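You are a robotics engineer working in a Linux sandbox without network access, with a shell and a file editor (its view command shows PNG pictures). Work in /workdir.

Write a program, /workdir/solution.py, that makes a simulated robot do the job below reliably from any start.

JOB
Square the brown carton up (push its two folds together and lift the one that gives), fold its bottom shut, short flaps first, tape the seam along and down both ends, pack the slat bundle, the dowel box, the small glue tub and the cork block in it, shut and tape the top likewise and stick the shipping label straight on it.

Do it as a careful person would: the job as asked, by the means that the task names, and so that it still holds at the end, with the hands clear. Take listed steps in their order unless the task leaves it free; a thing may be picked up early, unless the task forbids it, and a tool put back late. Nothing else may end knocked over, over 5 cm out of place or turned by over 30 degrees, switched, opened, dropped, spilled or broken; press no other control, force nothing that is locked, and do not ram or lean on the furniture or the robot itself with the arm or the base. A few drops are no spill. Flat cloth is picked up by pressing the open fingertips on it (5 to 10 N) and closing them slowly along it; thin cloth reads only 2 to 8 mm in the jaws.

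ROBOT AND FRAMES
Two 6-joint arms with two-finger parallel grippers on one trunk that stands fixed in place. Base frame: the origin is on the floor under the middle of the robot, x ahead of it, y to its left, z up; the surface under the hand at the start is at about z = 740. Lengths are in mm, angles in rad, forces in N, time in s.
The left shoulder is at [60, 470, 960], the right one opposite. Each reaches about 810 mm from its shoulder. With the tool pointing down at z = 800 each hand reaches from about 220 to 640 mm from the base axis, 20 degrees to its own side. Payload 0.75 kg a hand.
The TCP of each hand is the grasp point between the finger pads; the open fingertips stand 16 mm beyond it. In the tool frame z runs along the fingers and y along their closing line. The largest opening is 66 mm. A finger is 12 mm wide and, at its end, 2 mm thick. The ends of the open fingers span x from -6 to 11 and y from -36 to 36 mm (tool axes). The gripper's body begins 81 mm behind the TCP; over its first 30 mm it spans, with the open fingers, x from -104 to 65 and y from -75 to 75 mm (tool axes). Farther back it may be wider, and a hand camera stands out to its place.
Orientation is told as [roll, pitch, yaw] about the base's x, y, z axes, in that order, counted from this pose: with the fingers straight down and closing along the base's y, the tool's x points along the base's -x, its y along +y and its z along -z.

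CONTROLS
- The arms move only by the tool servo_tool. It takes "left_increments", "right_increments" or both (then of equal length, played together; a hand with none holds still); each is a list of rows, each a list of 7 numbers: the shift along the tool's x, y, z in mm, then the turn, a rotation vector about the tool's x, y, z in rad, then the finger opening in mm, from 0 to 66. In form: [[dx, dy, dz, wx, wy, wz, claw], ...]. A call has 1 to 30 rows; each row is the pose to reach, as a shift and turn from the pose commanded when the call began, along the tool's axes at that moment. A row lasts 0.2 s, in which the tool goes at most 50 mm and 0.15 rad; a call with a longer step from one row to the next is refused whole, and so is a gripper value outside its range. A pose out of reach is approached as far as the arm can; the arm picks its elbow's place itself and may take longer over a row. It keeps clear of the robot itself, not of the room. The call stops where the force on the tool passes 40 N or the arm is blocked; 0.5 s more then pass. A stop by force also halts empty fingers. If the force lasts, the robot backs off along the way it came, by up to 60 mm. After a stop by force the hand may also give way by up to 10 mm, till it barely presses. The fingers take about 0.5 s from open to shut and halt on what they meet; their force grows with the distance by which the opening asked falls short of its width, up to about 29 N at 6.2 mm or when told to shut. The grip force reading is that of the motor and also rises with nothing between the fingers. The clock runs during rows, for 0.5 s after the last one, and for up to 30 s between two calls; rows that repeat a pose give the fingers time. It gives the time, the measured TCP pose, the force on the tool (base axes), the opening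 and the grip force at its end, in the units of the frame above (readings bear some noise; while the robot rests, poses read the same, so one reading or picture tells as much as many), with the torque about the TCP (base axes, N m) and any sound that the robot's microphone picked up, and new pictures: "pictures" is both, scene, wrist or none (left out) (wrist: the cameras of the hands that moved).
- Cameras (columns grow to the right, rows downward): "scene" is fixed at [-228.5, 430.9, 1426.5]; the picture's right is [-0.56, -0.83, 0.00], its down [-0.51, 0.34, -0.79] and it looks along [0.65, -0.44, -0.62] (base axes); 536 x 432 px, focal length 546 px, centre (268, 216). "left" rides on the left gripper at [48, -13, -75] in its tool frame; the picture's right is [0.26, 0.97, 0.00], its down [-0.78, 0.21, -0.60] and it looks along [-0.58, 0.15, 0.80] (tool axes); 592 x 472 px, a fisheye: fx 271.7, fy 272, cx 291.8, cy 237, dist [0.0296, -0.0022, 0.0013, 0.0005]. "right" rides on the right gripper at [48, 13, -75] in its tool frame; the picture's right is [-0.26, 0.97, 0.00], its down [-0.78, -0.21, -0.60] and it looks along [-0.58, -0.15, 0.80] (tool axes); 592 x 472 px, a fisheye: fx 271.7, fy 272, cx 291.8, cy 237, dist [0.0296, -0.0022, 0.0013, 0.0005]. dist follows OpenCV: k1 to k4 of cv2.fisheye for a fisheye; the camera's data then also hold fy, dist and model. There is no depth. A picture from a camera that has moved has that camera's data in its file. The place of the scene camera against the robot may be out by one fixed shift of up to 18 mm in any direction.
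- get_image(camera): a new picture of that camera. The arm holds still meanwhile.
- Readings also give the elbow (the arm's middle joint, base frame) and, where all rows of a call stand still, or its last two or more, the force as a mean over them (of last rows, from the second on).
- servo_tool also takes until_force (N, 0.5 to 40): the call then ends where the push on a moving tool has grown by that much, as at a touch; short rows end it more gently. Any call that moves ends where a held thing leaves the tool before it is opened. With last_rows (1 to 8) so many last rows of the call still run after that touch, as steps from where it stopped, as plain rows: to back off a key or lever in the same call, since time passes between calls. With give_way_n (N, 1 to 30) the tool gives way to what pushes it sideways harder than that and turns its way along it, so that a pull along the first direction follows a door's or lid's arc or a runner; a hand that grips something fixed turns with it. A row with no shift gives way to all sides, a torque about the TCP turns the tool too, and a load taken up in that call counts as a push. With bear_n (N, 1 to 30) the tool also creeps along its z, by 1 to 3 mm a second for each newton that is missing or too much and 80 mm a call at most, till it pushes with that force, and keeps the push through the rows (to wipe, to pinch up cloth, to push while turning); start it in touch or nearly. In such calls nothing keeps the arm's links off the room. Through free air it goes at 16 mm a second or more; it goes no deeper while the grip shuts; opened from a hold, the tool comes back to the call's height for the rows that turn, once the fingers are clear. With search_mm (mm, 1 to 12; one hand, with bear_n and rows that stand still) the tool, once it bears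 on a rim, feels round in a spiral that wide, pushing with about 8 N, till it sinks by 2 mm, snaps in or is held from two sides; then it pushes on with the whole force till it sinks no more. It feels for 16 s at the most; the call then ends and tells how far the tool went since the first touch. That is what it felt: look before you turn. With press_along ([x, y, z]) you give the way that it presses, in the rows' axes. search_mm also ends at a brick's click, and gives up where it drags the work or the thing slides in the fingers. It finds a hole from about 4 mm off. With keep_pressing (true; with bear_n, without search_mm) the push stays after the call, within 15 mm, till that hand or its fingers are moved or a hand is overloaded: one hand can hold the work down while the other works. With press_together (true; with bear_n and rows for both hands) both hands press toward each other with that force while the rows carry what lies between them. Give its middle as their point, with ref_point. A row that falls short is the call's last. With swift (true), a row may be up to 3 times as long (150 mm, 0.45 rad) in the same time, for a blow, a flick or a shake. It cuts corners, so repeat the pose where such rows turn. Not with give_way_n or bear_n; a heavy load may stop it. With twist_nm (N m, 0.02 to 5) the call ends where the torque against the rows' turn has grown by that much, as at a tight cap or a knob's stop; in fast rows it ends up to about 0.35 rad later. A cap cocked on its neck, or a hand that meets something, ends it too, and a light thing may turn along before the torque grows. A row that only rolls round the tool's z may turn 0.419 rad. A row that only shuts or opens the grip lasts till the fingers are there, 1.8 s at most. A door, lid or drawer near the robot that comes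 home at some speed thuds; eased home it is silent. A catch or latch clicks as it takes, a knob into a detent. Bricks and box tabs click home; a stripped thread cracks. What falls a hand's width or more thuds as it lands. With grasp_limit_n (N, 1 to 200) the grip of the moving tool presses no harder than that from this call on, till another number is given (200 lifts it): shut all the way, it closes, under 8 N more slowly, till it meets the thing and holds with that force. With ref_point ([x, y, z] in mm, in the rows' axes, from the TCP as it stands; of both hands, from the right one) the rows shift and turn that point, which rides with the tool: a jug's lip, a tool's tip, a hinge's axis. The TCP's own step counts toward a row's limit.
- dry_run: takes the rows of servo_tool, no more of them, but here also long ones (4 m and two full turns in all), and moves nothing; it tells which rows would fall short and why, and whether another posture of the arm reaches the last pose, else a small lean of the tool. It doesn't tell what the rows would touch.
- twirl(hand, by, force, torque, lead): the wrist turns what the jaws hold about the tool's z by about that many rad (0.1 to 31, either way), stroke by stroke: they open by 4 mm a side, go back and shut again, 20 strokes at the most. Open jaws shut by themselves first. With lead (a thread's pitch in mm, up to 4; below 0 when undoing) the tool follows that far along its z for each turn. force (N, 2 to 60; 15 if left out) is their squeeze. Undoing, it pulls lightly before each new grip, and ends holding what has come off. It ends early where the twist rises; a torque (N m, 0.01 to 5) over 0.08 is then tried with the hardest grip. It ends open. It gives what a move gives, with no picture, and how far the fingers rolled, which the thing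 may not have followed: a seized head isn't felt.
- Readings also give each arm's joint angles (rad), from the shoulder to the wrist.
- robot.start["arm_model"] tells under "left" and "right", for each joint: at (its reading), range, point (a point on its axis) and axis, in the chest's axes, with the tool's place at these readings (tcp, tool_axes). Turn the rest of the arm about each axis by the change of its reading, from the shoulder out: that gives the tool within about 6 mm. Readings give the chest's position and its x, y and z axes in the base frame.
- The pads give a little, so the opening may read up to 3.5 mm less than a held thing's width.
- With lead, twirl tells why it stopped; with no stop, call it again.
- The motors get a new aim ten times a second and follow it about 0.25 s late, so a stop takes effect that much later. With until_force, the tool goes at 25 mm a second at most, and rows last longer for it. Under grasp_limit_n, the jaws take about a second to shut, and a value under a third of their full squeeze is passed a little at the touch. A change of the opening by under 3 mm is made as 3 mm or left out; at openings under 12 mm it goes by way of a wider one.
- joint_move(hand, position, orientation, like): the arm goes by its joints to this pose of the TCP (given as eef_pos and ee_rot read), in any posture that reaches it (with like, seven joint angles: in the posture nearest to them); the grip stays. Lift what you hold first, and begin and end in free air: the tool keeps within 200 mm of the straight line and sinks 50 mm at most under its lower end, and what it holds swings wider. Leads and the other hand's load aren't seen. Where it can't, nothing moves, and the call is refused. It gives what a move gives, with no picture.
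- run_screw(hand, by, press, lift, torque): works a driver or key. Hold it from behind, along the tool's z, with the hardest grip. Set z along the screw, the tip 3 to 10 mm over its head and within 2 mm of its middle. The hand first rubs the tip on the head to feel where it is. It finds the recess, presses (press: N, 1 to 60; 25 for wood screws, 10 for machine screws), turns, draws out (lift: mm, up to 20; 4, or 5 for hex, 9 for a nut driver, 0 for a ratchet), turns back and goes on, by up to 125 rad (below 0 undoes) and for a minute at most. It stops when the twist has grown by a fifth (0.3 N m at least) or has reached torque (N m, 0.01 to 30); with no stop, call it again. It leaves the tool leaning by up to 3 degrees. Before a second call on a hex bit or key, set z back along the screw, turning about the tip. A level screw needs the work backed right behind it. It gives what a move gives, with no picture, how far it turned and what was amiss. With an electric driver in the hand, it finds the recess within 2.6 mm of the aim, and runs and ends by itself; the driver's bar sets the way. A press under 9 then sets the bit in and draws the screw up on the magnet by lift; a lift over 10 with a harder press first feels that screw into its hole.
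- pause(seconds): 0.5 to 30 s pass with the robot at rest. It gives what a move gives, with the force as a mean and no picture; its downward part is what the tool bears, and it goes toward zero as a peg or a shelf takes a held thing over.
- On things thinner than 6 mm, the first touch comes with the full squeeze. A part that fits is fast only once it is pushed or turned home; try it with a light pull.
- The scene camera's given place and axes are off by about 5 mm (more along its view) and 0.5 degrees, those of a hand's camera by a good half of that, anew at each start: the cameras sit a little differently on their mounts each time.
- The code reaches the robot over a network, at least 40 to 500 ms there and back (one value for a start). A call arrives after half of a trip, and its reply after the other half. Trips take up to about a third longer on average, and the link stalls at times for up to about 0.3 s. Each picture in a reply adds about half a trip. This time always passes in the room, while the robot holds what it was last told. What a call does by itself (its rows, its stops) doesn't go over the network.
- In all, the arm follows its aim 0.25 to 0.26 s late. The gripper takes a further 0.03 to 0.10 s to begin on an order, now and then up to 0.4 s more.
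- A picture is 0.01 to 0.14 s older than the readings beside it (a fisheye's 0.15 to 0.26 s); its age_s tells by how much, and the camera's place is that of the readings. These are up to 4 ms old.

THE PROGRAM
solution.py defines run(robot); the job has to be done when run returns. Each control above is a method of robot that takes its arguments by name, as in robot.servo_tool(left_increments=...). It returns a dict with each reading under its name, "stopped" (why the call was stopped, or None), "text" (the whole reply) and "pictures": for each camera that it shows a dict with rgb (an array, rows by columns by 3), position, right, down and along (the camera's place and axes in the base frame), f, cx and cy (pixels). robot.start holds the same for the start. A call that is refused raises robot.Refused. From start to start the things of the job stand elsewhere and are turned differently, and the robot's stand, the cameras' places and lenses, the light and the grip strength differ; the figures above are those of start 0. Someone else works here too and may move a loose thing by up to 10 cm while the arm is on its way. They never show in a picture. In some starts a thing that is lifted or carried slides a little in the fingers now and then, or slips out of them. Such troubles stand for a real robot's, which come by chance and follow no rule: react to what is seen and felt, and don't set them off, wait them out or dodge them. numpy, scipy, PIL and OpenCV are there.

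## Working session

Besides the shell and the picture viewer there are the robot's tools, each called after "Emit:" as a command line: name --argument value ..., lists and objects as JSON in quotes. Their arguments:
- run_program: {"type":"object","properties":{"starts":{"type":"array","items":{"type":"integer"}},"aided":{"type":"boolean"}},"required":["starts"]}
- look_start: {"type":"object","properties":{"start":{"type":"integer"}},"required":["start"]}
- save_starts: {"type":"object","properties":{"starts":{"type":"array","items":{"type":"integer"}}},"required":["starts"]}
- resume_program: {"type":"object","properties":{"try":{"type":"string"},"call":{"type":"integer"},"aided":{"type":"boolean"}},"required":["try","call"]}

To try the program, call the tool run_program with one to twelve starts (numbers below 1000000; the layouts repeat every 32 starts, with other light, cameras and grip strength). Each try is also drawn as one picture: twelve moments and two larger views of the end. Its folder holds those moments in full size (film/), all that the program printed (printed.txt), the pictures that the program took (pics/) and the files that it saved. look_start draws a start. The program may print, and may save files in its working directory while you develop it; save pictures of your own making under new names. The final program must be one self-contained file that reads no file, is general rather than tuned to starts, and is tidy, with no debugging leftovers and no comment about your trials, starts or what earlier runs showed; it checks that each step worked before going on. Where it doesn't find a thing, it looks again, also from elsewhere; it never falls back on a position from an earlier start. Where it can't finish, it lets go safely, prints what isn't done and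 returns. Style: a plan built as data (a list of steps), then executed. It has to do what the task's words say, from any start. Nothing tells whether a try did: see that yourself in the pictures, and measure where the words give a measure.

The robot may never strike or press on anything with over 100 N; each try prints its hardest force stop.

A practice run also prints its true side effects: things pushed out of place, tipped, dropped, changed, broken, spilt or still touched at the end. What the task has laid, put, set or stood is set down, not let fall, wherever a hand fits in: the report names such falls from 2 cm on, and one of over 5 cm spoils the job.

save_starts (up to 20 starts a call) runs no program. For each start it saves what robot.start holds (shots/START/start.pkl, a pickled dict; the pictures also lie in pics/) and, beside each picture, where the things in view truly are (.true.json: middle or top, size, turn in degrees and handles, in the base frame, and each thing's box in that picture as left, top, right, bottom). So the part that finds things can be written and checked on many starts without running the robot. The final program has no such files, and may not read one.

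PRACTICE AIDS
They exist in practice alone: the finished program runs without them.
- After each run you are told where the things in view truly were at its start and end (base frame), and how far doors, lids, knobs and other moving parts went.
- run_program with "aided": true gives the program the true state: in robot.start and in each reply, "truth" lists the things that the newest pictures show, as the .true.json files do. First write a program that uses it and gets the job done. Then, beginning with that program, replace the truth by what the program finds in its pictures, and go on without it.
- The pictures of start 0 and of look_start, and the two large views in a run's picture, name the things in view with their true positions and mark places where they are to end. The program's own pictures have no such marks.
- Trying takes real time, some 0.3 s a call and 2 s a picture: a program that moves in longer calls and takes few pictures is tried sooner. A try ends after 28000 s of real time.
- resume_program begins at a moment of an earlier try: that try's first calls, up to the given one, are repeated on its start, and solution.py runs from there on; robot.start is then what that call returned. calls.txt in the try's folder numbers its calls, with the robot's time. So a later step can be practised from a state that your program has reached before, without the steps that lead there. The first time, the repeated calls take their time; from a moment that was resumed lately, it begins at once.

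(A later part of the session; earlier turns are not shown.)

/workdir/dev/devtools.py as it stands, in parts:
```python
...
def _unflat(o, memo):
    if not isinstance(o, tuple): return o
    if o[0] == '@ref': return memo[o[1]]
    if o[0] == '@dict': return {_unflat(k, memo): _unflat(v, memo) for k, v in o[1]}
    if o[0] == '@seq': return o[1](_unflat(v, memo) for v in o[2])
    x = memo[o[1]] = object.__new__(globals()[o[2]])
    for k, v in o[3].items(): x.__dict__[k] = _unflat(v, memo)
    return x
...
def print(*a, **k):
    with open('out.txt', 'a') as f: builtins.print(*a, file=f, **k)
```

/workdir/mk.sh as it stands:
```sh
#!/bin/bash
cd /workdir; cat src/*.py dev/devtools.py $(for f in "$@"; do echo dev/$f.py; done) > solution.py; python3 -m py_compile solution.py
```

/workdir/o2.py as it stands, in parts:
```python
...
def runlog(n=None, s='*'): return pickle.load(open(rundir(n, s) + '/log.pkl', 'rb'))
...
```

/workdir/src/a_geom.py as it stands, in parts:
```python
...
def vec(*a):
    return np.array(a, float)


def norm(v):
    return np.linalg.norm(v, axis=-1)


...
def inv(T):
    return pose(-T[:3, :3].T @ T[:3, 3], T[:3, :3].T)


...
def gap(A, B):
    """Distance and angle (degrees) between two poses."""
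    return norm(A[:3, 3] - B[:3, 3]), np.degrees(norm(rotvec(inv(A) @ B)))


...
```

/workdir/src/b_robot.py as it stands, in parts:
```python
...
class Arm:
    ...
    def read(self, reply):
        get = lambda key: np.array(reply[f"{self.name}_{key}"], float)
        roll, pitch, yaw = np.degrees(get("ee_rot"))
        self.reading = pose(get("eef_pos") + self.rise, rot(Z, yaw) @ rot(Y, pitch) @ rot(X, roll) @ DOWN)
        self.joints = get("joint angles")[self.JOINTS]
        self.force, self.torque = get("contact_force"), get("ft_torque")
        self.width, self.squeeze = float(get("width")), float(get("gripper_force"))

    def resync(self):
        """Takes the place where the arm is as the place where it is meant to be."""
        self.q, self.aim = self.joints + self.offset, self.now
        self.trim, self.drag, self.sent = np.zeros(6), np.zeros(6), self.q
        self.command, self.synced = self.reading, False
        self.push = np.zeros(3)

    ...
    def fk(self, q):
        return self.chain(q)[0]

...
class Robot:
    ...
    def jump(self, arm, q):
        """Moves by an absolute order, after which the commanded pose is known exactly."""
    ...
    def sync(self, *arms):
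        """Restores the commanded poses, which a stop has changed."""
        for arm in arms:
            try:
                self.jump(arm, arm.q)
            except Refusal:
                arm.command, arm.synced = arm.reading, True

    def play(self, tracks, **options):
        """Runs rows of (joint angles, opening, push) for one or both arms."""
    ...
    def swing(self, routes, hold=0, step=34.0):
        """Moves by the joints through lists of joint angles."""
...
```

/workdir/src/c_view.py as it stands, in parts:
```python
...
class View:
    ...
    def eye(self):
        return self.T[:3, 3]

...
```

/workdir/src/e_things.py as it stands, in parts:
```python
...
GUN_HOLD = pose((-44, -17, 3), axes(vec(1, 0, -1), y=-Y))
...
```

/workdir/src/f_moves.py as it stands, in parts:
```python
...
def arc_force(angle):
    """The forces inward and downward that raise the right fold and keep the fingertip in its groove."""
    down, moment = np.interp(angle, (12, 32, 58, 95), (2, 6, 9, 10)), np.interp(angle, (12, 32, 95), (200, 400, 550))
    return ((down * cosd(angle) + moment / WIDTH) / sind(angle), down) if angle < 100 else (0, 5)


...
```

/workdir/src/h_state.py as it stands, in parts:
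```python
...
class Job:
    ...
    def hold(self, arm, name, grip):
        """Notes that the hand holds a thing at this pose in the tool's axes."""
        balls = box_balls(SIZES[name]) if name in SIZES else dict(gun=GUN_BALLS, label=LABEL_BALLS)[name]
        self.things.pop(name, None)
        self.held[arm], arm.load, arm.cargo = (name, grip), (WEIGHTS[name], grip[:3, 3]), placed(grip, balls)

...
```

```bash
cd /workdir
grep -h REFUSED runs/08[345]_start*/out.txt | cut -c1-400 | head -50; ls runs/085_start5; sed -n 40,90p runs/085_start5/calls.txt | cut -c1-200
```

```text
  REFUSED 197 joint_move it found no way there; nothing moved [ 0.29  0.13  0.    1.57  1.    0.32 -0.45]
  REFUSED 198 joint_move it found no way ther [ 0.29  0.07  0.    1.51  1.16  0.35 -0.82]
  REFUSED 199 joint_move it found no way ther [ 0.05 -0.01  0.    1.39  0.85  0.33 -0.65]
  REFUSED 89 joint_move it found no way there; nothing moved [0.55 0.47 0.   1.24 0.7  0.33 2.39]
  REFUSED 90 joint_move it found no way ther [0.66 0.34 0.   1.28 1.46 0.33 1.98]
  REFUSED 92 joint_move it found no way ther [0.38 0.23 0.   1.28 0.96 0.35 2.18]
  REFUSED 93 joint_move it found no way ther [0.83 0.35 0.   1.32 0.98 0.33 2.19]
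  REFUSED 100 joint_move it found no way ther [ 0.52 -0.05  0.    1.59  1.26  0.33  0.34]
  REFUSED 101 joint_move it found no way ther [0.52 0.01 0.   1.5  1.35 0.33 0.31]
  REFUSED 102 joint_move it found no way ther [0.53 0.12 0.   1.55 1.22 0.34 0.56]
  REFUSED 103 joint_move it found no way ther [ 0.6  -0.36  0.    1.57  0.86  0.33  0.37]
  REFUSED 109 joint_move it found no way ther [ 0.7   0.34  0.    1.23  0.14  0.33 -0.98]
  REFUSED 110 joint_move it found no way ther [ 0.54  0.25  0.    1.35  1.14  0.33 -0.71]
  REFUSED 111 joint_move it found no way ther [ 0.53  0.17  0.    1.06  1.09  0.35 -0.72]
  REFUSED 112 joint_move it found no way ther [ 0.45  0.14  0.    1.27  0.94  0.35 -0.6 ]
  REFUSED 314 joint_move it found no way there; nothing moved [ 0.51  0.56  0.    1.29 -1.82 -0.34  2.2 ]
  REFUSED 316 joint_move it found no way ther [ 0.63  0.52  0.    1.21 -1.99 -0.31  1.86]
  REFUSED 317 joint_move it found no way ther [ 0.55  0.6   0.    1.08 -1.9  -0.33  1.77]
  REFUSED 319 joint_move it found no way ther [ 0.8   0.57  0.    1.04 -2.15 -0.31  1.91]
  REFUSED 340 joint_move it found no way ther [ 0.78  0.66  0.    0.96 -1.55 -0.29  0.62]
  REFUSED 341 joint_move it found no way ther [ 0.7   0.59  0.    0.99 -1.5  -0.33  0.75]
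  REFUSED 342 joint_move it found no way ther [ 0.6   0.25  0.    1.18 -1.81 -0.34  1.1 ]
  REFUSED 342 servo_tool row 2 steps farther than a row can; nothing moved 0
  REFUSED 342 servo_tool row 1 steps farther than a row can; nothing moved 0
  REFUSED 668 joint_move it found no way there; nothing moved [ 0.67 -0.04  0.    2.12  0.11 -0.34  1.01]
calls.txt
ck_79.9_373.pkl
film
film.png
log.pkl
out.txt
pics
printed.txt
solution.py
40 77.5 s get_image
41 79.9 s servo_tool
42 80.2 s get_image
43 80.8 s get_image
44 81.3 s get_image
45 99.0 s get_image
46 99.6 s get_image
47 101.8 s get_image
48 102.4 s get_image
49 105.1 s servo_tool
50 107.0 s joint_move
51 108.0 s servo_tool
52 108.4 s get_image
53 108.9 s get_image
54 111.4 s servo_tool
55 112.7 s servo_tool
56 114.6 s servo_tool
57 115.8 s servo_tool
58 117.1 s servo_tool
59 120.1 s servo_tool
60 122.8 s servo_tool
61 125.8 s servo_tool
62 127.0 s servo_tool
63 128.7 s joint_move
64 132.8 s servo_tool
65 133.2 s get_image
66 133.8 s get_image
67 136.3 s servo_tool
68 137.6 s servo_tool
69 139.8 s servo_tool
70 141.5 s servo_tool
71 143.8 s servo_tool
72 144.2 s get_image
73 144.8 s get_image
74 147.6 s get_image
75 148.1 s get_image
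76 150.1 s servo_tool
77 154.6 s servo_tool
78 156.7 s joint_move
79 158.0 s servo_tool
80 158.4 s get_image
81 159.0 s get_image
82 162.3 s servo_tool
83 163.6 s servo_tool
84 165.6 s servo_tool
85 166.9 s servo_tool
86 169.4 s servo_tool
87 172.6 s servo_tool
88 176.2 s servo_tool
89 177.3 s servo_tool
90 178.9 s servo_tool
```

```bash
cd /workdir && cat o2.py sub.py dryall.py; cat dry.py | head -80
```

```text
import glob, pickle, os, json, sys
for f in sorted(glob.glob('/workdir/src/*.py')): exec(compile(open(f).read(), f, 'exec'))
np.set_printoptions(precision=2, suppress=True, linewidth=200)
def shot(s):
    d = pickle.load(open(f'/workdir/shots/{s}/start.pkl', 'rb')); th = {}
    for c in ['scene', 'left', 'right']:
        for t in json.load(open(f'/workdir/shots/{s}/pics/000_{c}.true.json'))['things']: th.setdefault(t['name'], dict(t))
    return d, th
def rundir(n=None, s='*'):
    if n is None: n = max(int(d.split('_')[0]) for d in os.listdir('/workdir/runs'))
    return sorted(glob.glob(f"/workdir/runs/{int(n):03d}_start{s}") or glob.glob(f"/workdir/runs/{int(n):03d}_*"))[0]
def runlog(n=None, s='*'): return pickle.load(open(rundir(n, s) + '/log.pkl', 'rb'))
def save(im, n='a'): cv2.imwrite(f'/workdir/v/{n}.png', im[..., ::-1] if im.ndim == 3 else im)
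def tile(ims, cols):
    H=max(i.shape[0] for i in ims); W=max(i.shape[1] for i in ims); cols=min(cols,len(ims)); rows=(len(ims)+cols-1)//cols
    M=np.zeros((rows*H,cols*W,3),np.uint8)
    for k,i in enumerate(ims): M[k//cols*H:k//cols*H+i.shape[0],k%cols*W:k%cols*W+i.shape[1]]=i if i.ndim==3 else i[...,None]
    return M
_d = shot(15)[0]; LA, RA = Arm('left', _d), Arm('right', _d)
def views_of(n=None, s='*'):
    out = []
    for k, c, d in runlog(n, s):
        if k == 'view':
            v = object.__new__(View); v.__dict__.update(d); v.call = c; v.arm = {'left': LA, 'right': RA}.get(v.name); out.append(v)
    return out
def label(im, t):
    im = np.ascontiguousarray(im).copy(); cv2.putText(im, str(t), (3, 14), 0, .5, (255, 255, 0), 1); return im
def panels(T, wall=2, flaps={}):
    """dict name -> (pose, size) ; pose origin at panel centre"""
    out = {}; t = 3.5
    P = T @ shift(-110, 0, t / 2)
    for name, w, a in (('f', 220, wall), ('r', 150, 180 - wall), ('b', 220, wall), ('l', 150, 0)):
        M = P @ shift(w / 2, 0, -t / 2); h = 45.5 if w == 220 else 42
        out[name + 'w'] = (M, vec(w, 2 * h, t))
        for e, s in (('b', -1), ('t', 1)):
            out[name + e + 'f'] = (M @ shift(0, s * h, 0) @ turn(X, s * flaps.get(name + e + 'f', 0)) @ shift(0, s * 37.5, 0), vec(w - 6, 75, t))
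        P = P @ shift(w, 0, 0) @ turn(Y, -a)
    return out
def draw_box(im, v, T, size, col=(0, 255, 0), sc=1):
    c = np.array([[x, y, z] for x in (-.5, .5) for y in (-.5, .5) for z in (-.5, .5)]) * size
    for i in range(8):
        for k in (1, 2, 4):
            if not i & k:
                p = (v.project(apply(T, np.linspace(c[i], c[i | k], 12))) + .5) * sc - .5
                cv2.polylines(im, [np.clip(p * 16, -1e6, 1e6).astype(np.int32)], False, col, 1, cv2.LINE_AA, 4)
def up(im, sc): return cv2.resize(im, None, fx=sc, fy=sc, interpolation=cv2.INTER_CUBIC if sc > 1 else cv2.INTER_AREA)
def show(n, calls, cols=3, sc=1, crop=None, s='*'):
    ims = []
    for v in views_of(n, s):
        if calls is None or v.call in calls:
            im = v.rgb if crop is None else v.rgb[crop[1]:crop[3], crop[0]:crop[2]]
            ims.append(label(up(im, sc), f'{v.call}{v.name}'))
    save(tile(ims, cols))
def rectify(v, T, x0, x1, y0, y1, sc=3, grid=20):
    xs, ys = np.arange(x0, x1, 1 / sc), np.arange(y1, y0, -1 / sc)
    G = np.stack([*np.meshgrid(xs, ys), np.zeros((len(ys), len(xs)))], -1)
    uv = v.project(apply(T, G)).astype(np.float32); im = cv2.remap(v.rgb, uv[..., 0], uv[..., 1], cv2.INTER_CUBIC)
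    if grid:
        for x in range(int(np.ceil(x0 / grid)) * grid, int(x1), grid):
            cv2.putText(im, str(x), (int((x - x0) * sc) - 8, 10), 0, .35, (255, 255, 0), 1)
            for y in range(int(np.ceil(y0 / grid)) * grid, int(y1), grid):
                cv2.circle(im, (int((x - x0) * sc), int((y1 - y) * sc)), 1, (0, 255, 0), -1)
                cv2.putText(im, str(y), (0, int((y1 - y) * sc) + 4), 0, .35, (255, 255, 0), 1)
    return im
def explain(options, scenes):
    """what limits each arm's best path, and the hand-hand distance"""
    tracks = []
    for arm, paths in options.items():
        rs = [rate(arm, p, scenes) for p in paths]; k = int(np.argmax([r[0] for r in rs])); m, qs = rs[k]; p = paths[k]
        print(arm.name, [round(max(-99, r[0])) for r in rs])
        if qs is None:
            for n, w in enumerate(p): print('   ', n, [(q.round(1).tolist(), round(ease(arm, q))) for q in arm.postures(w[0])])
            continue
        print('  ease', [round(ease(arm, q)) for q in qs]); print('  dist', [round(s.distance(arm_balls(arm, q, 0)[len(FINGER_BALLS):])) for q, s in zip(qs, itertools.cycle(scenes))])
        tracks.append([loaded_balls(arm, q, w[1]) for q, w in zip(qs, p)])
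    if len(tracks) == 2: print('  hands', [round(d) for d in map(ball_distance, *tracks)])
def sub(f,a,b,n=None):
    f='/workdir/'+f; s=open(f).read(); assert a in s,(f,a); open(f,'w').write(s.replace(a,b))
def cut(f,a,b,new):
    """replace from the start of a up to (not including) b; b None = end of file"""
    f='/workdir/'+f; s=open(f).read(); i=s.index(a); j=s.index(b,i+1) if b else len(s); open(f,'w').write(s[:i]+new+s[j:])
"""dryall.py LAYOUTS STEPS: kinematic run on layouts from shots"""
import sys, glob, os, builtins
exec(compile(open('/workdir/solution.py').read(), 'solution.py', 'exec'))
print = builtins.print; os.chdir('/tmp'); DRY = True
ROWS = [0]
def _set(a, q):
    a.q, a.aim, a.joints = q, a.fk(q), q - a.offset; a.reading = a.fk(a.joints)
def play(self, tracks, **o):
    ROWS[0] += max(map(len, tracks.values())) + 3
    ms = []
    for k in range(max(map(len, tracks.values()))):
        ms.append(ball_distance(*[loaded_balls(a, a.q, a.opening) for a in self.arms]))
        for a, rows in tracks.items():
            q, w, a.push = rows[min(k, len(rows) - 1)]
            d = gap(a.aim, a.fk(q))
            if d[0] > 48 or d[1] > 8.3 or abs(q - a.q).max() > .5: print('LONG ROW', a.name, d, q - a.q)
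            _set(a, q); a.opening = w; a.width = (21 if a.name == 'right' else 50) if w == 0 and ('grasp_limit_n' in o or len(a.cargo) > 1) else w
    L, R = self.arms; m = ball_distance(*[loaded_balls(a, a.q, a.opening) for a in self.arms])
    m = min(m, *ms)
    if m < 8: print('HANDS CLOSE', round(m), 'bare', round(ball_distance(*[arm_balls(a, a.q, a.opening) for a in self.arms])))
def jump(self, a, q): os.environ.get("J") and print("J", a.name, a.q, q, a.aim[:3, 3].round(), a.fk(q)[:3, 3].round()); _set(a, q); a.synced = True; ROWS[0] += 8
Robot.play, Robot.jump, Robot.look, Robot.call = play, jump, lambda *a: None, lambda *a, **k: dict(text='', stopped=None)
Robot.heard = property(lambda s: 'rip ' * 5 + 'snap', lambda s, v: None)
def _obs(s, *e, **k):
    s.carton = e[0] if e else s.carton
    if s.carton.T[2, 2] > .9 and s.carton.corner == 84: s.carton = s.carton.changed(corner=83)
    return s.carton
def _spot(s, name, *a, **k): s.things[name] = upright(s.things[name], TABLE + LOOKS[name][0]); return True
Job.observe, Job.spot, Job.glance, Job.see_grip = _obs, _spot, lambda *a: [], lambda s, arm: s.held[arm][1]
import json
def make(s):
    d = pickle.load(open(f'/workdir/shots/{s}/start.pkl', 'rb')); TRUTH.clear()
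    for c in ['scene', 'left', 'right']:
        for t in json.load(open(f'/workdir/shots/{s}/pics/000_{c}.true.json'))['things']: TRUTH.setdefault(t['name'], dict(t, seen=0))
    for k, v in json.load(open('/workdir/extra.json')).get(str(s), {}).items(): TRUTH.setdefault(k, v)
    if 'brown carton' not in TRUTH:
        g = ground_of(true_carton()); TRUTH['brown carton'] = dict(centre=g[:3, 3], yaw=heading(g[:3, 0]) - 90, seen=0)
    l = TRUTH['shipping label']['centre']
    TRUTH.setdefault('red tape gun', dict(centre=[520, l[1] + 170, 769], yaw=8)); TRUTH.setdefault('small glue tub', dict(centre=[600, 400, 757], yaw=8))
    job = Job(type('L', (), dict(start=d)))
    job.things = {k: true_pose(k) for k in NAMES if k != 'label'}; t = TRUTH.get('leaflet', dict(centre=[830, TRUTH['brown carton']['centre'][1] - 60, 873], yaw=-90))
    job.things['leaflet'] = planar(*t['centre'][:2], t['yaw'] + 90, 744) @ shift(-96, 0, 0); t = TRUTH['brown carton']
    job.carton = lying(planar(*t['centre'][:2], t['yaw'] + 90, TABLE), 2)
    job.ground = cv2.convexHull(np.float32(np.concatenate([apply(T, CORNERS * size) for T, size in job.boxes()])[:, :2]))
    for a in job.robot.arms: _set(a, HOME)
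    return job
for s in eval(sys.argv[1]):
    job = make(s); out = []
    print = lambda *a, **k: out.append(str(round(max(a[1], -99))) if a[0] == '  pick' and not os.environ.get('V') else ' '.join(map(str, a))) if a[0] not in ('  touch', '  contact', '  grip', '  down') else 0
    try:
        for n, (title, steps) in enumerate(PLAN):
            if n == 0: continue
            if len(sys.argv) > 2 and str(n) not in sys.argv[2].split(','):
                if n == 2: job.carton = Carton(at_work(), 83)
                if n == 3: job.carton = Carton(at_work(), 87, [90] * 4 + [0] * 4)
                if n == 4: job.carton = at_packing().changed(corner=93)
                if 5 <= n <= 8: job.things.pop(steps[0].keywords['name'])
                if n == 9: job.homes.setdefault('gun', job.things['gun']); job.carton = Carton(at_work(47.5), 93, [90] * 8)
                continue
            out.append(f'|{n}:'); t = time.time()
            for step in steps: step(job)
            if time.time() - t > 15: out.append(f'({time.time() - t:.0f}s)')
    except Failure as e: out.append(f'FAIL {e}')
    builtins.print(s, *out, flush=True, sep=os.environ.get('V') and '\n' or ' ')
"""dry.py RUN STEP : runs solution.py kinematically from the checkpoint after STEP in run RUN"""
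import sys, glob, os, builtins
exec(compile(open('/workdir/solution.py').read(), 'solution.py', 'exec'))
print = builtins.print; os.chdir('/tmp'); DRY = True
def restore(link):
    for f in glob.glob(f'/workdir/runs/{sys.argv[1].zfill(3)}*/ck_*.pkl'):
        s, DEV['calls'], t, name = pickle.load(open(f, 'rb'))
        if name == sys.argv[2]: break
    else: raise SystemExit('no such checkpoint')
    TRUTH.update(t); job = upgrade(_unflat(pickle.loads(s), {}))
    for a in job.robot.arms:
        for k in ('push', 'pushing'): a.__dict__.setdefault(k, np.zeros(3))
        a.__dict__.setdefault('cargo', np.zeros((0, 4))); a.__dict__.setdefault('synced', False)
    return job, name
ROWS = [0]
def _set(a, q):
    a.q, a.aim, a.joints = q, a.fk(q), q - a.offset; a.reading = a.fk(a.joints)
def play(self, tracks, **o):
    ROWS[0] += max(map(len, tracks.values())) + 3
    ms = []
    for k in range(max(map(len, tracks.values()))):
        ms.append(ball_distance(*[loaded_balls(a, a.q, a.opening) for a in self.arms]))
        for a, rows in tracks.items():
            q, w, a.push = rows[min(k, len(rows) - 1)]
            d = gap(a.aim, a.fk(q))
            if d[0] > 48 or d[1] > 8.3 or abs(q - a.q).max() > .5: print('LONG ROW', a.name, d, q - a.q)
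            _set(a, q); a.opening = w; a.width = 30 if w == 0 and ('grasp_limit_n' in o or a.load[0]) else w
    L, R = self.arms; m = ball_distance(*[loaded_balls(a, a.q, a.opening) for a in self.arms])
    m = min(m, *ms)
    if m < 8: print('HANDS CLOSE', round(m), 'bare', round(ball_distance(*[arm_balls(a, a.q, a.opening) for a in self.arms])))
def jump(self, a, q): os.environ.get("J") and print("J", a.name, a.q, q, a.aim[:3, 3].round(), a.fk(q)[:3, 3].round()); _set(a, q); a.synced = True; ROWS[0] += 8
Robot.play, Robot.jump, Robot.look, Robot.call = play, jump, lambda *a: None, lambda *a, **k: dict(text='', stopped=None)
Robot.heard = property(lambda s: 'rip snap', lambda s, v: None)
Job.peek = st = rel = tr = gun_now = lambda *a: None
checkpoint = lambda j, n: print('ok', n, ROWS[0] / 5)
run(None)
```

```bash
cd /workdir && cat > /tmp/j1.py <<'E'
from o2 import *
for d in sorted(glob.glob('/workdir/runs/08[345]_start*')):
    L = [(c, x) for k, c, x in pickle.load(open(d + '/log.pkl', 'rb')) if k == 'play']
    calls = [l.split() for l in open(d + '/calls.txt')]
    ok = [int(c[0]) for c in calls if c[-1] == 'joint_move']
    ref = [(int(l.split()[1]), np.array(l.split('[')[1].split(']')[0].split(), float)[[0,1,3,4,5,6]]) for l in open(d + '/out.txt') if 'REFUSED' in l and 'joint_move' in l]
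    print(d[14:], len(calls), 'ok', len(ok))
    last = {}
    for c, x in L:
        for n, r in x.items():
            if n in last and abs(last[n][1]['rows'][-1] - r['q0']).max() > .3:
                p = last[n][1]; A = LA if n == 'left' else RA
                if 15 < p['width'] < 60 and p['width'] not in (32., 44.): print('  ok ', last[n][0], n[0], p['width'], p['rows'][-1], r['q0'], A.fk(r['q0'])[:3, 3].round(), round(gap(A.fk(r['q0']), A.fk(p['rows'][-1]))[1]))
            last[n] = (c, r)
        for k, q in ref:
            if k == c:
                for n, p in x.items():
                    A = LA if n == 'left' else RA
                    print('  REF', c, n[0], p['width'], p['rows'][-1], q, A.fk(q)[:3, 3].round(), round(gap(A.fk(q), A.fk(p['rows'][-1]))[1]))
E
./py /tmp/j1.py
```

```text
083_start0 108 ok 6
083_start15 101 ok 4
  ok  48 r 43.9 [ 0.37 -0.08  2.27  0.74  0.32  1.4 ] [ 0.51  0.02  2.44  1.23 -0.24  2.16] [ 421. -321.  883.] 69
  ok  88 r 21.6 [ 0.37 -0.23  2.4  -1.24 -0.33 -0.63] [ 0.51  0.02  2.44 -1.9   0.25 -0.99] [ 421. -321.  883.] 71
083_start5 123 ok 5
  ok  71 l 45.3 [ 0.23  0.04  2.36  0.63 -0.14 -0.32] [ 0.2  -0.06  2.23  0.4   0.34 -0.16] [456. 362. 938.] 16
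  ok  85 l 45.3 [ 0.21 -0.01  2.26  0.19  0.34 -0.03] [ 0.26  0.18  2.47  0.34 -0.34 -0.17] [452. 390. 843.] 17
083_start9 398 ok 8
  ok  310 r 43.7 [ 0.41 -0.07  2.29 -1.27 -0.33 -0.14] [ 0.32  0.26  2.07 -1.32  0.35 -1.31] [ 533. -381.  887.] 79
  ok  349 l 31.8 [ 0.41  0.25  1.33 -1.29 -0.29  0.99] [ 0.3   0.03  1.62 -0.73  0.35  0.63] [ 601.  350. 1170.] 45
084_start10 200 ok 9
084_start15 213 ok 2
084_start24 228 ok 4
085_start0 142 ok 6
085_start15 392 ok 6
  REF 197 r 21.6 [ 0.15 -0.12  1.79  1.48 -0.32  0.09] [ 0.29  0.13  1.57  1.    0.32 -0.45] [ 600. -254. 1153.] 74
  REF 198 r 21.6 [ 0.15 -0.12  1.79  1.48 -0.32  0.09] [ 0.29  0.07  1.51  1.16  0.35 -0.82] [ 586. -247. 1223.] 84
  REF 199 r 21.6 [ 0.15 -0.12  1.79  1.48 -0.32  0.09] [ 0.05 -0.01  1.39  0.85  0.33 -0.65] [ 602. -394. 1311.] 83
  ok  200 r 21.6 [ 0.15 -0.12  1.79  1.48 -0.32  0.09] [-0.04 -0.19  1.78  1.44  0.34 -0.59] [ 553. -424. 1249.] 48
085_start5 112 ok 5
  ok  62 l 45.3 [ 0.18  0.01  1.99  0.15 -0.3   0.37] [ 0.22  0.33  1.66 -0.18  0.32  0.95] [622. 354. 966.] 37
  ok  77 r 43.9 [0.39 0.15 1.84 1.14 0.32 0.77] [ 0.56  0.46  1.71  2.01 -0.33  1.29] [ 576. -213.  901.] 81
  REF 89 r 21.6 [ 0.81  0.26  1.63  2.07 -0.33  1.18] [0.55 0.47 1.24 0.7  0.33 2.39] [ 606.  -86. 1084.] 17
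  REF 90 r 21.6 [ 0.81  0.26  1.63  2.07 -0.33  1.18] [0.66 0.34 1.28 1.46 0.33 1.98] [ 529.  -24. 1192.] 37
  REF 92 r 21.6 [ 0.87  0.13  1.5   1.92 -0.33  1.1 ] [0.38 0.23 1.28 0.96 0.35 2.18] [ 611. -190. 1229.] 11
  REF 93 r 21.6 [ 0.87  0.13  1.5   1.92 -0.33  1.1 ] [0.83 0.35 1.32 0.98 0.33 2.19] [ 453.   40. 1137.] 33
  REF 100 r 21.6 [ 0.79  0.11  1.28  2.2  -0.32  0.49] [ 0.52 -0.05  1.59  1.26  0.33  0.34] [ 493. -151. 1258.] 66
  REF 101 r 21.6 [ 0.79  0.11  1.28  2.2  -0.32  0.49] [0.52 0.01 1.5  1.35 0.33 0.31] [ 507. -141. 1275.] 63
  REF 102 r 21.6 [ 0.79  0.11  1.28  2.2  -0.32  0.49] [0.53 0.12 1.55 1.22 0.34 0.56] [ 528. -123. 1180.] 56
  REF 103 r 21.6 [ 0.79  0.11  1.28  2.2  -0.32  0.49] [ 0.6  -0.36  1.57  0.86  0.33  0.37] [ 381. -191. 1395.] 89
  REF 109 r 21.6 [ 0.77  0.26  0.94  1.99 -0.34 -0.27] [ 0.7   0.34  1.23  0.14  0.33 -0.98] [ 548.  -47. 1159.] 154
  REF 110 r 21.6 [ 0.77  0.26  0.94  1.99 -0.34 -0.27] [ 0.54  0.25  1.35  1.14  0.33 -0.71] [ 561. -101. 1195.] 82
  REF 111 r 21.6 [ 0.77  0.26  0.94  1.99 -0.34 -0.27] [ 0.53  0.17  1.06  1.09  0.35 -0.72] [ 529. -125. 1379.] 86
  REF 112 r 21.6 [ 0.77  0.26  0.94  1.99 -0.34 -0.27] [ 0.45  0.14  1.27  0.94  0.35 -0.6 ] [ 566. -164. 1287.] 87
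085_start8 342 ok 10
  ok  155 r 43.8 [ 0.51 -0.08  2.33 -1.46 -0.34 -0.1 ] [ 0.46  0.14  2.29 -1.65  0.29 -1.19] [ 467. -331.  882.] 80
  REF 314 l 50.9 [ 0.32  0.48  1.53 -1.15  0.31  2.47] [ 0.51  0.56  1.29 -1.82 -0.34  2.2 ] [ 617.   84. 1032.] 76
  REF 316 l 50.9 [ 0.54  0.42  1.37 -1.48  0.31  1.89] [ 0.63  0.52  1.21 -1.99 -0.31  1.86] [ 577.   24. 1089.] 51
  REF 317 l 50.9 [ 0.54  0.42  1.37 -1.48  0.31  1.89] [ 0.55  0.6   1.08 -1.9  -0.33  1.77] [ 627.   51. 1100.] 48
  REF 319 l 50.9 [ 0.81  0.5   1.1  -1.75  0.31  1.97] [ 0.8   0.57  1.04 -2.15 -0.31  1.91] [ 511.  -68. 1128.] 44
  REF 340 l 50.9 [ 0.78  0.67  0.96 -0.82  0.29 -0.11] [ 0.78  0.66  0.96 -1.55 -0.29  0.62] [ 533.  -78. 1137.] 31
  REF 341 l 50.9 [ 0.78  0.67  0.96 -0.82  0.29 -0.11] [ 0.7   0.59  0.99 -1.5  -0.33  0.75] [ 558.  -34. 1176.] 32
  REF 342 l 50.9 [ 0.78  0.67  0.96 -0.82  0.29 -0.11] [ 0.6   0.25  1.18 -1.81 -0.34  1.1 ] [ 533.   68. 1289.] 29
085_start9 741 ok 12
  ok  211 r 43.7 [ 0.42 -0.02  2.28 -1.24 -0.33 -0.06] [ 0.32  0.25  2.1  -1.35  0.33 -1.29] [ 528. -384.  885.] 83
  ok  554 r 44.4 [ 0.48  0.14  2.38 -1.3  -0.33 -0.84] [ 0.22  0.22  2.16 -1.47  0.32 -1.33] [ 520. -430.  881.] 53
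  REF 668 r 0.0 [ 0.22 -0.35  1.61  0.56  0.35 -0.04] [ 0.67 -0.04  2.12  0.11 -0.34  1.01] [ 461. -161. 1082.] 38
```

```bash
cd /workdir && cat > dev/y3.py <<'E'
def run(link):
    s, DEV['calls'], t, name = pickle.load(open('/workdir/runs/085_start5/ck_79.9_373.pkl', 'rb'))
    job = _unflat(pickle.loads(s), {}); robot = job.robot; robot.link = link; DEV['ref'] = 'it found no way there; nothing moved'
    for a in robot.arms: a.read(link.start); a.resync()
    r = robot.right; job.hold(r, 'gun', inv(GUN_HOLD)); r.opening = 0.0
    q0 = r.q.copy(); print('at', q0, r.limits.T)
    def attempt(tag, q):
        try: robot.jump(r, q)
        except Refusal: print(tag, 'NO'); return
        print(tag, 'ok', r.joints + r.offset - q)
        try: robot.jump(r, q0)
        except Refusal: print('   back NO'); raise Failure
    try:
        attempt('same', q0)
        for i, d in ((0, -.26), (1, .2), (2, -.4), (3, -.7), (3, -1.37), (5, .6), (5, 1.2), (4, -.4), (4, .2), (4, .66)):
            attempt(f'j{i} {d}', q0 + d * np.eye(6)[i])
        attempt('35', q0 + vec(0, 0, 0, -1.37, 0, 1.2))
        attempt('345', q0 + vec(0, 0, 0, -1.37, .66, 1.2))
        attempt('012', q0 + vec(-.26, .21, -.39, 0, 0, 0))
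        attempt('0124', q0 + vec(-.26, .21, -.39, 0, .66, 0))
        attempt('all', vec(0.55, 0.47, 1.24, 0.7, 0.33, 2.39))
    except Failure: pass
    try:
        robot.sync(r)
        for k, d in enumerate((0, -.5, -.5, -.5)):
            q = r.q + vec(0, 0, 0, d, 0, -d * .5); robot.swing({r: [q]})
            s = -np.sign(q[4])
            robot.play({r: [(np.r_[q[:4], s * a, q[5]], 0.0, 0 * Z) for a in (-.24, -.105, .035, .17, .3, .35, .35)]})
            print('rows', r.q, r.joints + r.offset - r.q)
    except Failure as e: print(e)
E
./mk.sh rep y3; sed -n 88,92p runs/085_start5/calls.txt
```

```text
88 176.2 s servo_tool
89 177.3 s servo_tool
90 178.9 s servo_tool
91 181.7 s servo_tool
92 182.7 s servo_tool
```

Emit:
resume_program --try "085_start5" --call 89

```text
start 5: the program ran to its end; ended at 239 s after 38 calls; force stops 0; side effects: pk gun is still touched; picture: runs/086_start5/film.png
truly, at the start (base frame, mm): brown carton middle [445.0, 234.0, 742.0], turned -76.0 degrees; slat bundle middle [466.0, 394.0, 755.0], turned 177.0 degrees; brown carton inside top [407.0, 224.0, 818.0], turned -76.0 degrees; dowel box middle [420.0, 503.0, 757.0], turned -86.0 degrees; small glue tub middle [696.0, 239.0, 757.0], turned 92.0 degrees; cork block middle [682.0, 426.0, 754.0], turned 79.0 degrees; shipping label middle [610.0, -351.0, 815.0], turned -93.0 degrees; brown carton back bottom flap middle [399.0, 68.0, 751.0], turned to 0.0 degrees (shut 90.0, open 0.0); brown carton back wall middle [481.0, 88.0, 751.0], turned to 178.0 degrees (shut 90.0, open 0.0); brown carton left bottom flap middle [359.0, 249.0, 748.0], turned to 0.0 degrees (shut 90.0, open 0.0); brown carton left wall middle [437.0, 268.0, 748.0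], turned to 2.0 degrees (shut 90.0, open 0.0); brown carton front bottom flap middle [364.0, 214.0, 742.0], turned to 0.0 degrees (shut 90.0, open 0.0); brown carton back top flap middle [562.0, 108.0, 751.0], turned to 0.0 degrees (shut 90.0, open 0.0); brown carton left top flap middle [514.0, 287.0, 748.0], turned to 0.0 degrees (shut 90.0, open 0.0); red tape gun middle [609.0, -200.0, 769.0], turned 4.0 degrees
truly, at the end (base frame, mm): brown carton middle [445.0, 234.0, 742.0], turned -76.0 degrees; slat bundle middle [591.0, 462.0, 755.0], turned -91.0 degrees; brown carton inside top [407.0, 224.0, 818.0], turned -76.0 degrees; dowel box middle [420.0, 503.0, 757.0], turned -86.0 degrees; small glue tub middle [696.0, 239.0, 757.0], turned 92.0 degrees; cork block middle [682.0, 426.0, 754.0], turned 79.0 degrees; shipping label middle [610.0, -351.0, 815.0], turned -93.0 degrees; red tape gun middle [517.0, -3.0, 1135.0], turned 59.0 degrees; brown carton left top flap middle [514.0, 287.0, 748.0], turned to 0.0 degrees (shut 90.0, open 0.0); brown carton front top flap middle [527.0, 254.0, 742.0], turned to 0.0 degrees (shut 90.0, open 0.0); brown carton left wall middle [437.0, 268.0, 748.0], turned to 2.0 degrees (shut 90.0, open 0.0); brown carton left bottom flap middle [359.0, 249.0, 748.0], turned to 0.0 degrees (shut 90.0, open 0.0); brown carton front bottom flap middle [364.0, 214.0, 742.0], turned to 0.0 degrees (shut 90.0, open 0.0); brown carton back top flap middle [562.0, 108.0, 751.0], turned to 0.0 degrees (shut 90.0, open 0.0); brown carton back wall middle [481.0, 88.0, 751.0], turned to 178.0 degrees (shut 90.0, open 0.0); leaflet middle [854.0, 146.0, 873.0], turned -95.0 degrees
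truly, parts that move: brown carton back bottom flap turns from 90 (shut) to 0 (open) degrees: 0 at the start, 0 to 0 on the way, 0 at the end; brown carton back wall turns from 90 (shut) to 0 (open) degrees: 178 at the start, 178 to 178 on the way, 178 at the end; brown carton left bottom flap turns from 90 (shut) to 0 (open) degrees: 0 at the start, 0 to 0 on the way, 0 at the end; brown carton left wall turns from 90 (shut) to 0 (open) degrees: 2 at the start, 2 to 2 on the way, 2 at the end; brown carton front bottom flap turns from 90 (shut) to 0 (open) degrees: 0 at the start, 0 to 0 on the way, 0 at the end; brown carton back top flap turns from 90 (shut) to 0 (open) degrees: 0 at the start, 0 to 0 on the way, 0 at the end; brown carton left top flap turns from 90 (shut) to 0 (open) degrees: 0 at the start, 0 to 0 on the way, 0 at the end; brown carton front top flap turns from 90 (shut) to 0 (open) degrees: 0 at the start, 0 to 0 on the way, 0 at the end
```

```bash
cd /workdir && cat runs/086*/out.txt | grep -v REFUSED
```

```text
at [ 0.82  0.26  1.64  2.08 -0.34  1.17] [[-3.05 -1.82  0.03 -3.05 -1.83 -3.05]
 [ 3.05  1.22  3.11  3.05  2.2   3.05]]
same ok [ 0.    0.   -0.    0.01 -0.01 -0.01]
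j0 -0.26 ok [-0.02  0.   -0.    0.    0.    0.  ]
j1 0.2 ok [ 0.01  0.    0.   -0.01  0.    0.01]
j2 -0.4 ok [ 0.01  0.    0.01  0.01  0.   -0.  ]
j3 -0.7 ok [ 0.01  0.    0.01 -0.01  0.    0.01]
j3 -1.37 ok [ 0.01 -0.    0.   -0.    0.01 -0.01]
j5 0.6 ok [ 0.   -0.    0.01 -0.    0.    0.  ]
j5 1.2 ok [ 0.   -0.    0.   -0.01 -0.01  0.01]
j4 -0.4 ok [ 0.   -0.    0.01  0.    0.01  0.  ]
j4 0.2 ok [ 0.   -0.    0.01  0.01 -0.   -0.01]
j4 0.66 ok [ 0.   -0.01  0.01 -0.01 -0.01  0.01]
35 ok [ 0.01 -0.01  0.01  0.01 -0.01 -0.  ]
345 NO
012 ok [-0.02  0.01  0.01  0.   -0.    0.  ]
0124 NO
all NO
rows [0.82 0.26 1.64 2.08 0.35 1.17] [ 0.01  0.01  0.01 -0.01 -0.01 -0.  ]
rows [ 0.82  0.26  1.64  1.58 -0.35  1.42] [ 0.01  0.    0.01 -0.01  0.    0.01]
rows [0.82 0.26 1.64 1.08 0.35 1.67] [ 0.01  0.    0.01  0.   -0.   -0.  ]
rows [ 0.82  0.26  1.64  0.58 -0.35  1.92] [ 0.01  0.    0.02 -0.01  0.    0.01]
```

```bash
cd /workdir
tail -32 runs/085_start8/out.txt | cut -c1-200; echo; cat runs/085_start0/out.txt | cut -c1-220
```

```text
  down -1 -1 -3 | 1 -1 3
  P slat True -44 -1 -28 yaw 91 tilt 0
CK 5.0 slat call 299 t=564
  L#301 dowel 48 0.81 378 486 757 y-20 e -2 -2 0 y2
  L#303 dowel 48 0.81 378 486 757 y-20 e -2 -2 0 y2
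  pick 9.9 l1
  L#309 dowel 29 0.70 379 488 755 y-21 e -1 0 -2 y1
  grip dowel 50.9 8.4 [-0.7  0.5 -0.9]
  pick 3.5 l0
  REFUSED 314 joint_move it found no way there; nothing moved [ 0.51  0.56  0.    1.29 -1.82 -0.34  2.2 ]
  REFUSED 316 joint_move it found no way ther [ 0.63  0.52  0.    1.21 -1.99 -0.31  1.86]
  REFUSED 317 joint_move it found no way ther [ 0.55  0.6   0.    1.08 -1.9  -0.33  1.77]
  REFUSED 319 joint_move it found no way ther [ 0.8   0.57  0.    1.04 -2.15 -0.31  1.91]
Trying to pack the dowel box: the left arm finds no free way.
  pick 20.0 r0
  C#332 333 0.65 389 27 790 y-24 c92 [1 -1 -1 1] e2.7
  L#335 feeder 33 0.64 548 -506 814 y-69 e 3 -3 -1 y0
  L#335 gun 121 0.83 512 -318 768 y5
  L#335 tub 21 0.70 355 336 758 y-167 e -1 1 1 y0
  L#335 cork 51 0.62 611 225 752 y-62 e 1 -1 -2 y1
CK 6.-1 start_afresh call 335 t=619
  pick 3.8 l0
  C#339 77 0.49 389 27 790 y-24 c92 [2 0 -1 1] e3.3
  pick 3.7 l0
  REFUSED 340 joint_move it found no way ther [ 0.78  0.66  0.    0.96 -1.55 -0.29  0.62]
  REFUSED 341 joint_move it found no way ther [ 0.7   0.59  0.    0.99 -1.5  -0.33  0.75]
  REFUSED 342 joint_move it found no way ther [ 0.6   0.25  0.    1.18 -1.81 -0.34  1.1 ]
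  REFUSED 342 servo_tool row 2 steps farther than a row can; nothing moved 0
Trying to pack the dowel box: the left arm finds no free way.
  REFUSED 342 servo_tool row 1 steps farther than a row can; nothing moved 0
Trying to let go: row 1 steps farther than a row can; nothing moved.
NOT DONE pack the dowel box

  F leaflet 0.45  F carton 0.59  F gun 0.71  F feeder 0.43  F slat 0.64  F dowel 0.66  F tub 0.83  F cork 0.61
  rise -0.6
  found gun 0.8 feeder 1.1 slat 0.5 dowel 0.5 tub 0.4 cork 0.7
CK 0.0 survey call 44 t=69
  slide 130
  pick 11.3 l0 r0
  C#50 128 0.45 451 -29 747 y-72 c3 [1 0 1 0] e0.9
  touch 0.4 1.1
  contact 1.7 20.5
  C#65 145 0.50 448 -19 760 y-72 c13 [0 0 0 -1] e0.5
  ! 66 stopped in row 13 (left hand): the force on the tool passed its limit at 46 N (the readings are from after the stop)
Trying to square the carton up: stopped in row 13 (left hand): the force on the tool passed its limit at 46 N (the readings are from after the stop); the commanded pose is now the measured one.
  pick 20.0 l0
  pick 20.0 r0
  C#86 361 0.59 454 -41 754 y-72 c7 [1 0 0 0] e1.3
  L#89 slat 95 0.66 487 260 756 y-85 e 1 1 1 y-1
  L#89 feeder 23 0.49 441 -536 815 y-85 e -1 -3 0 y-1
  L#89 dowel 35 0.53 343 242 758 y-151 e 0 0 1 y-1
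  L#89 tub 60 0.80 595 129 757 y-172 e -1 0 0 y0
  L#89 gun 111 0.77 493 -378 769 y4
  L#89 cork 23 0.52 411 396 753 y-34 e 3 1 -1 y0
CK 2.-1 start_afresh call 89 t=171
  slide 130
  pick 12.3 l0 r0
  C#97 179 0.50 454 -41 753 y-72 c7 [1 1 0 0] e0.8
  touch 0.5 1.4
  contact -2.2 22.9
  C#111 208 0.52 453 -33 752 y-73 c6 [1 1 0 0] e0.5
  pick 12.9 l0 r0
  C#116 145 0.46 453 -33 752 y-73 c6 [1 1 0 0] e0.5
  touch 0.4 1.2
  contact -1.0 22.8
  C#132 140 0.52 452 -21 768 y-73 c19 [0 0 0 0] e0.5
  ! 133 stopped in row 25 (left hand): the force on the tool passed its limit at 40 N (the readings are from after the stop)
Trying to square the carton up: stopped in row 25 (left hand): the force on the tool passed its limit at 40 N (the readings are from after the stop); the commanded pose is now the measured one.
  ! 142 heard: thud
NOT DONE square the carton up
```

```bash
cd /workdir && cat > /tmp/j2.py <<'E'
from o2 import *
for s, lo, hi in ((0, 56, 67), (0, 124, 135), (8, 50, 100), (9, 50, 150), (15, 44, 120)):
    print('start', s)
    for k, c, x in runlog(85, s):
        if k == 'play' and lo <= c <= hi and 'left' in x and 'right' in x and norm(x['left']['force']) > 17:
            print(c, len(x['left']['rows']), *[f"{n[0]} {r['now'][:3, 3].round()} e{(r['now'] - r['aim'])[:3, 3].round()} F{r['force'].round()}" for n, r in x.items()], x['left']['q'].round(1))
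print([np.round(arc_force(a), 1) for a in (20, 32, 45, 58, 70, 82, 92)])
E
./py /tmp/j2.py; sed -n 62,70p runs/085_start0/calls.txt; sed -n 131,136p runs/085_start0/calls.txt; ls runs/085_start0/film
```

```text
start 0
61 6 l [389. 163. 755.] e[ 2. -1.  1.] F[-6. 14.  9.] r [ 497. -167.  800.] e[-2.  5.  1.] F[  9. -11.  -2.] [ 0.6  0.6  2.1  1.4  0.3 -0.4]
62 5 l [390. 163. 755.] e[ 2. -1.  1.] F[-8. 17. 13.] r [ 496. -167.  801.] e[-2.  5.  1.] F[  9. -14.  -2.] [ 0.6  0.6  2.1  1.4  0.3 -0.4]
start 0
126 7 l [394. 161. 755.] e[ 0. -0.  0.] F[-9. 12. 10.] r [ 496. -171.  772.] e[-1.  5. -0.] F[ -0. -10.   3.] [ 0.6  0.6  2.   1.3  0.3 -0.3]
128 6 l [394. 160. 755.] e[ 1. -1.  0.] F[-10.  18.  11.] r [ 496. -166.  805.] e[-1. 10.  8.] F[13. -6.  0.] [ 0.6  0.6  2.   1.3  0.3 -0.3]
129 5 l [395. 160. 755.] e[ 1. -1.  0.] F[-10.  19.  10.] r [ 495. -166.  805.] e[-2. 10.  8.] F[  7. -13.   2.] [ 0.6  0.6  2.   1.3  0.3 -0.3]
start 8
59 6 l [551. 152. 757.] e[ 1. -0.  2.] F[-5. 16. 10.] r [ 410. -168.  801.] e[-1.  4.  2.] F[-0. -7. -3.] [ 0.4  1.   1.2  0.7  0.9 -0.4]
60 5 l [551. 151. 757.] e[ 1. -1.  3.] F[-4. 16.  9.] r [ 409. -167.  801.] e[-2.  5.  2.] F[ -2. -10.  -4.] [ 0.4  1.   1.2  0.7  0.9 -0.4]
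64 28 l [517.  54. 755.] e[19. 18.  3.] F[-4. 16. 10.] r [ 414. -161.  926.] e[-1. -0. -1.] F[-5. -6.  6.] [ 0.5  1.1  1.1  1.   0.9 -0.4]
start 9
112 7 l [516.  93. 756.] e[0. 0. 1.] F[-7. 15.  9.] r [ 507. -257.  773.] e[1. 2. 1.] F[ -6. -10.   2.] [0.6 0.9 1.4 0.7 0.5 0. ]
115 5 l [517.  92. 756.] e[ 2. -1.  1.] F[-6. 21.  9.] r [ 508. -255.  798.] e[2. 5. 2.] F[  4. -14.  -2.] [0.6 0.9 1.4 0.7 0.5 0. ]
119 28 l [518. -27. 754.] e[7. 7. 2.] F[-6. 15.  6.] r [ 506. -245.  928.] e[-1.  3.  1.] F[ 2. -1.  8.] [0.7 1.1 1.  0.9 0.5 0.1]
start 15
89 6 l [438. 200. 755.] e[1. 0. 0.] F[-4. 16. 10.] r [ 425. -148.  799.] e[-4.  6.  4.] F[  4. -10.  -3.] [ 0.4  0.7  1.8  0.9  0.7 -0.4]
90 5 l [438. 200. 755.] e[2. 0. 0.] F[ 1. 17.  7.] r [ 425. -148.  800.] e[-4.  6.  4.] F[  1. -14.  -1.] [ 0.4  0.7  1.8  0.9  0.6 -0.4]
[array([15.3,  3.6]), array([14.6,  6. ]), array([11.6,  7.5]), array([9.3, 9. ]), array([6.9, 9.3]), array([4.9, 9.6]), array([3.3, 9.9])]
62 123.2 s servo_tool
63 123.3 s get_image
64 123.6 s get_image
65 123.8 s get_image
66 141.6 s servo_tool
67 142.5 s joint_move
68 143.3 s joint_move
69 144.2 s servo_tool
70 145.6 s servo_tool
131 255.9 s get_image
132 256.2 s get_image
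133 264.9 s servo_tool
134 265.8 s joint_move
135 266.7 s joint_move
136 267.5 s servo_tool
00_0s.png
01_23s.png
02_44s.png
03_69s.png
04_96s.png
05_112s.png
06_142s.png
07_166s.png
08_193s.png
09_222s.png
10_252s.png
11_279s.png
```

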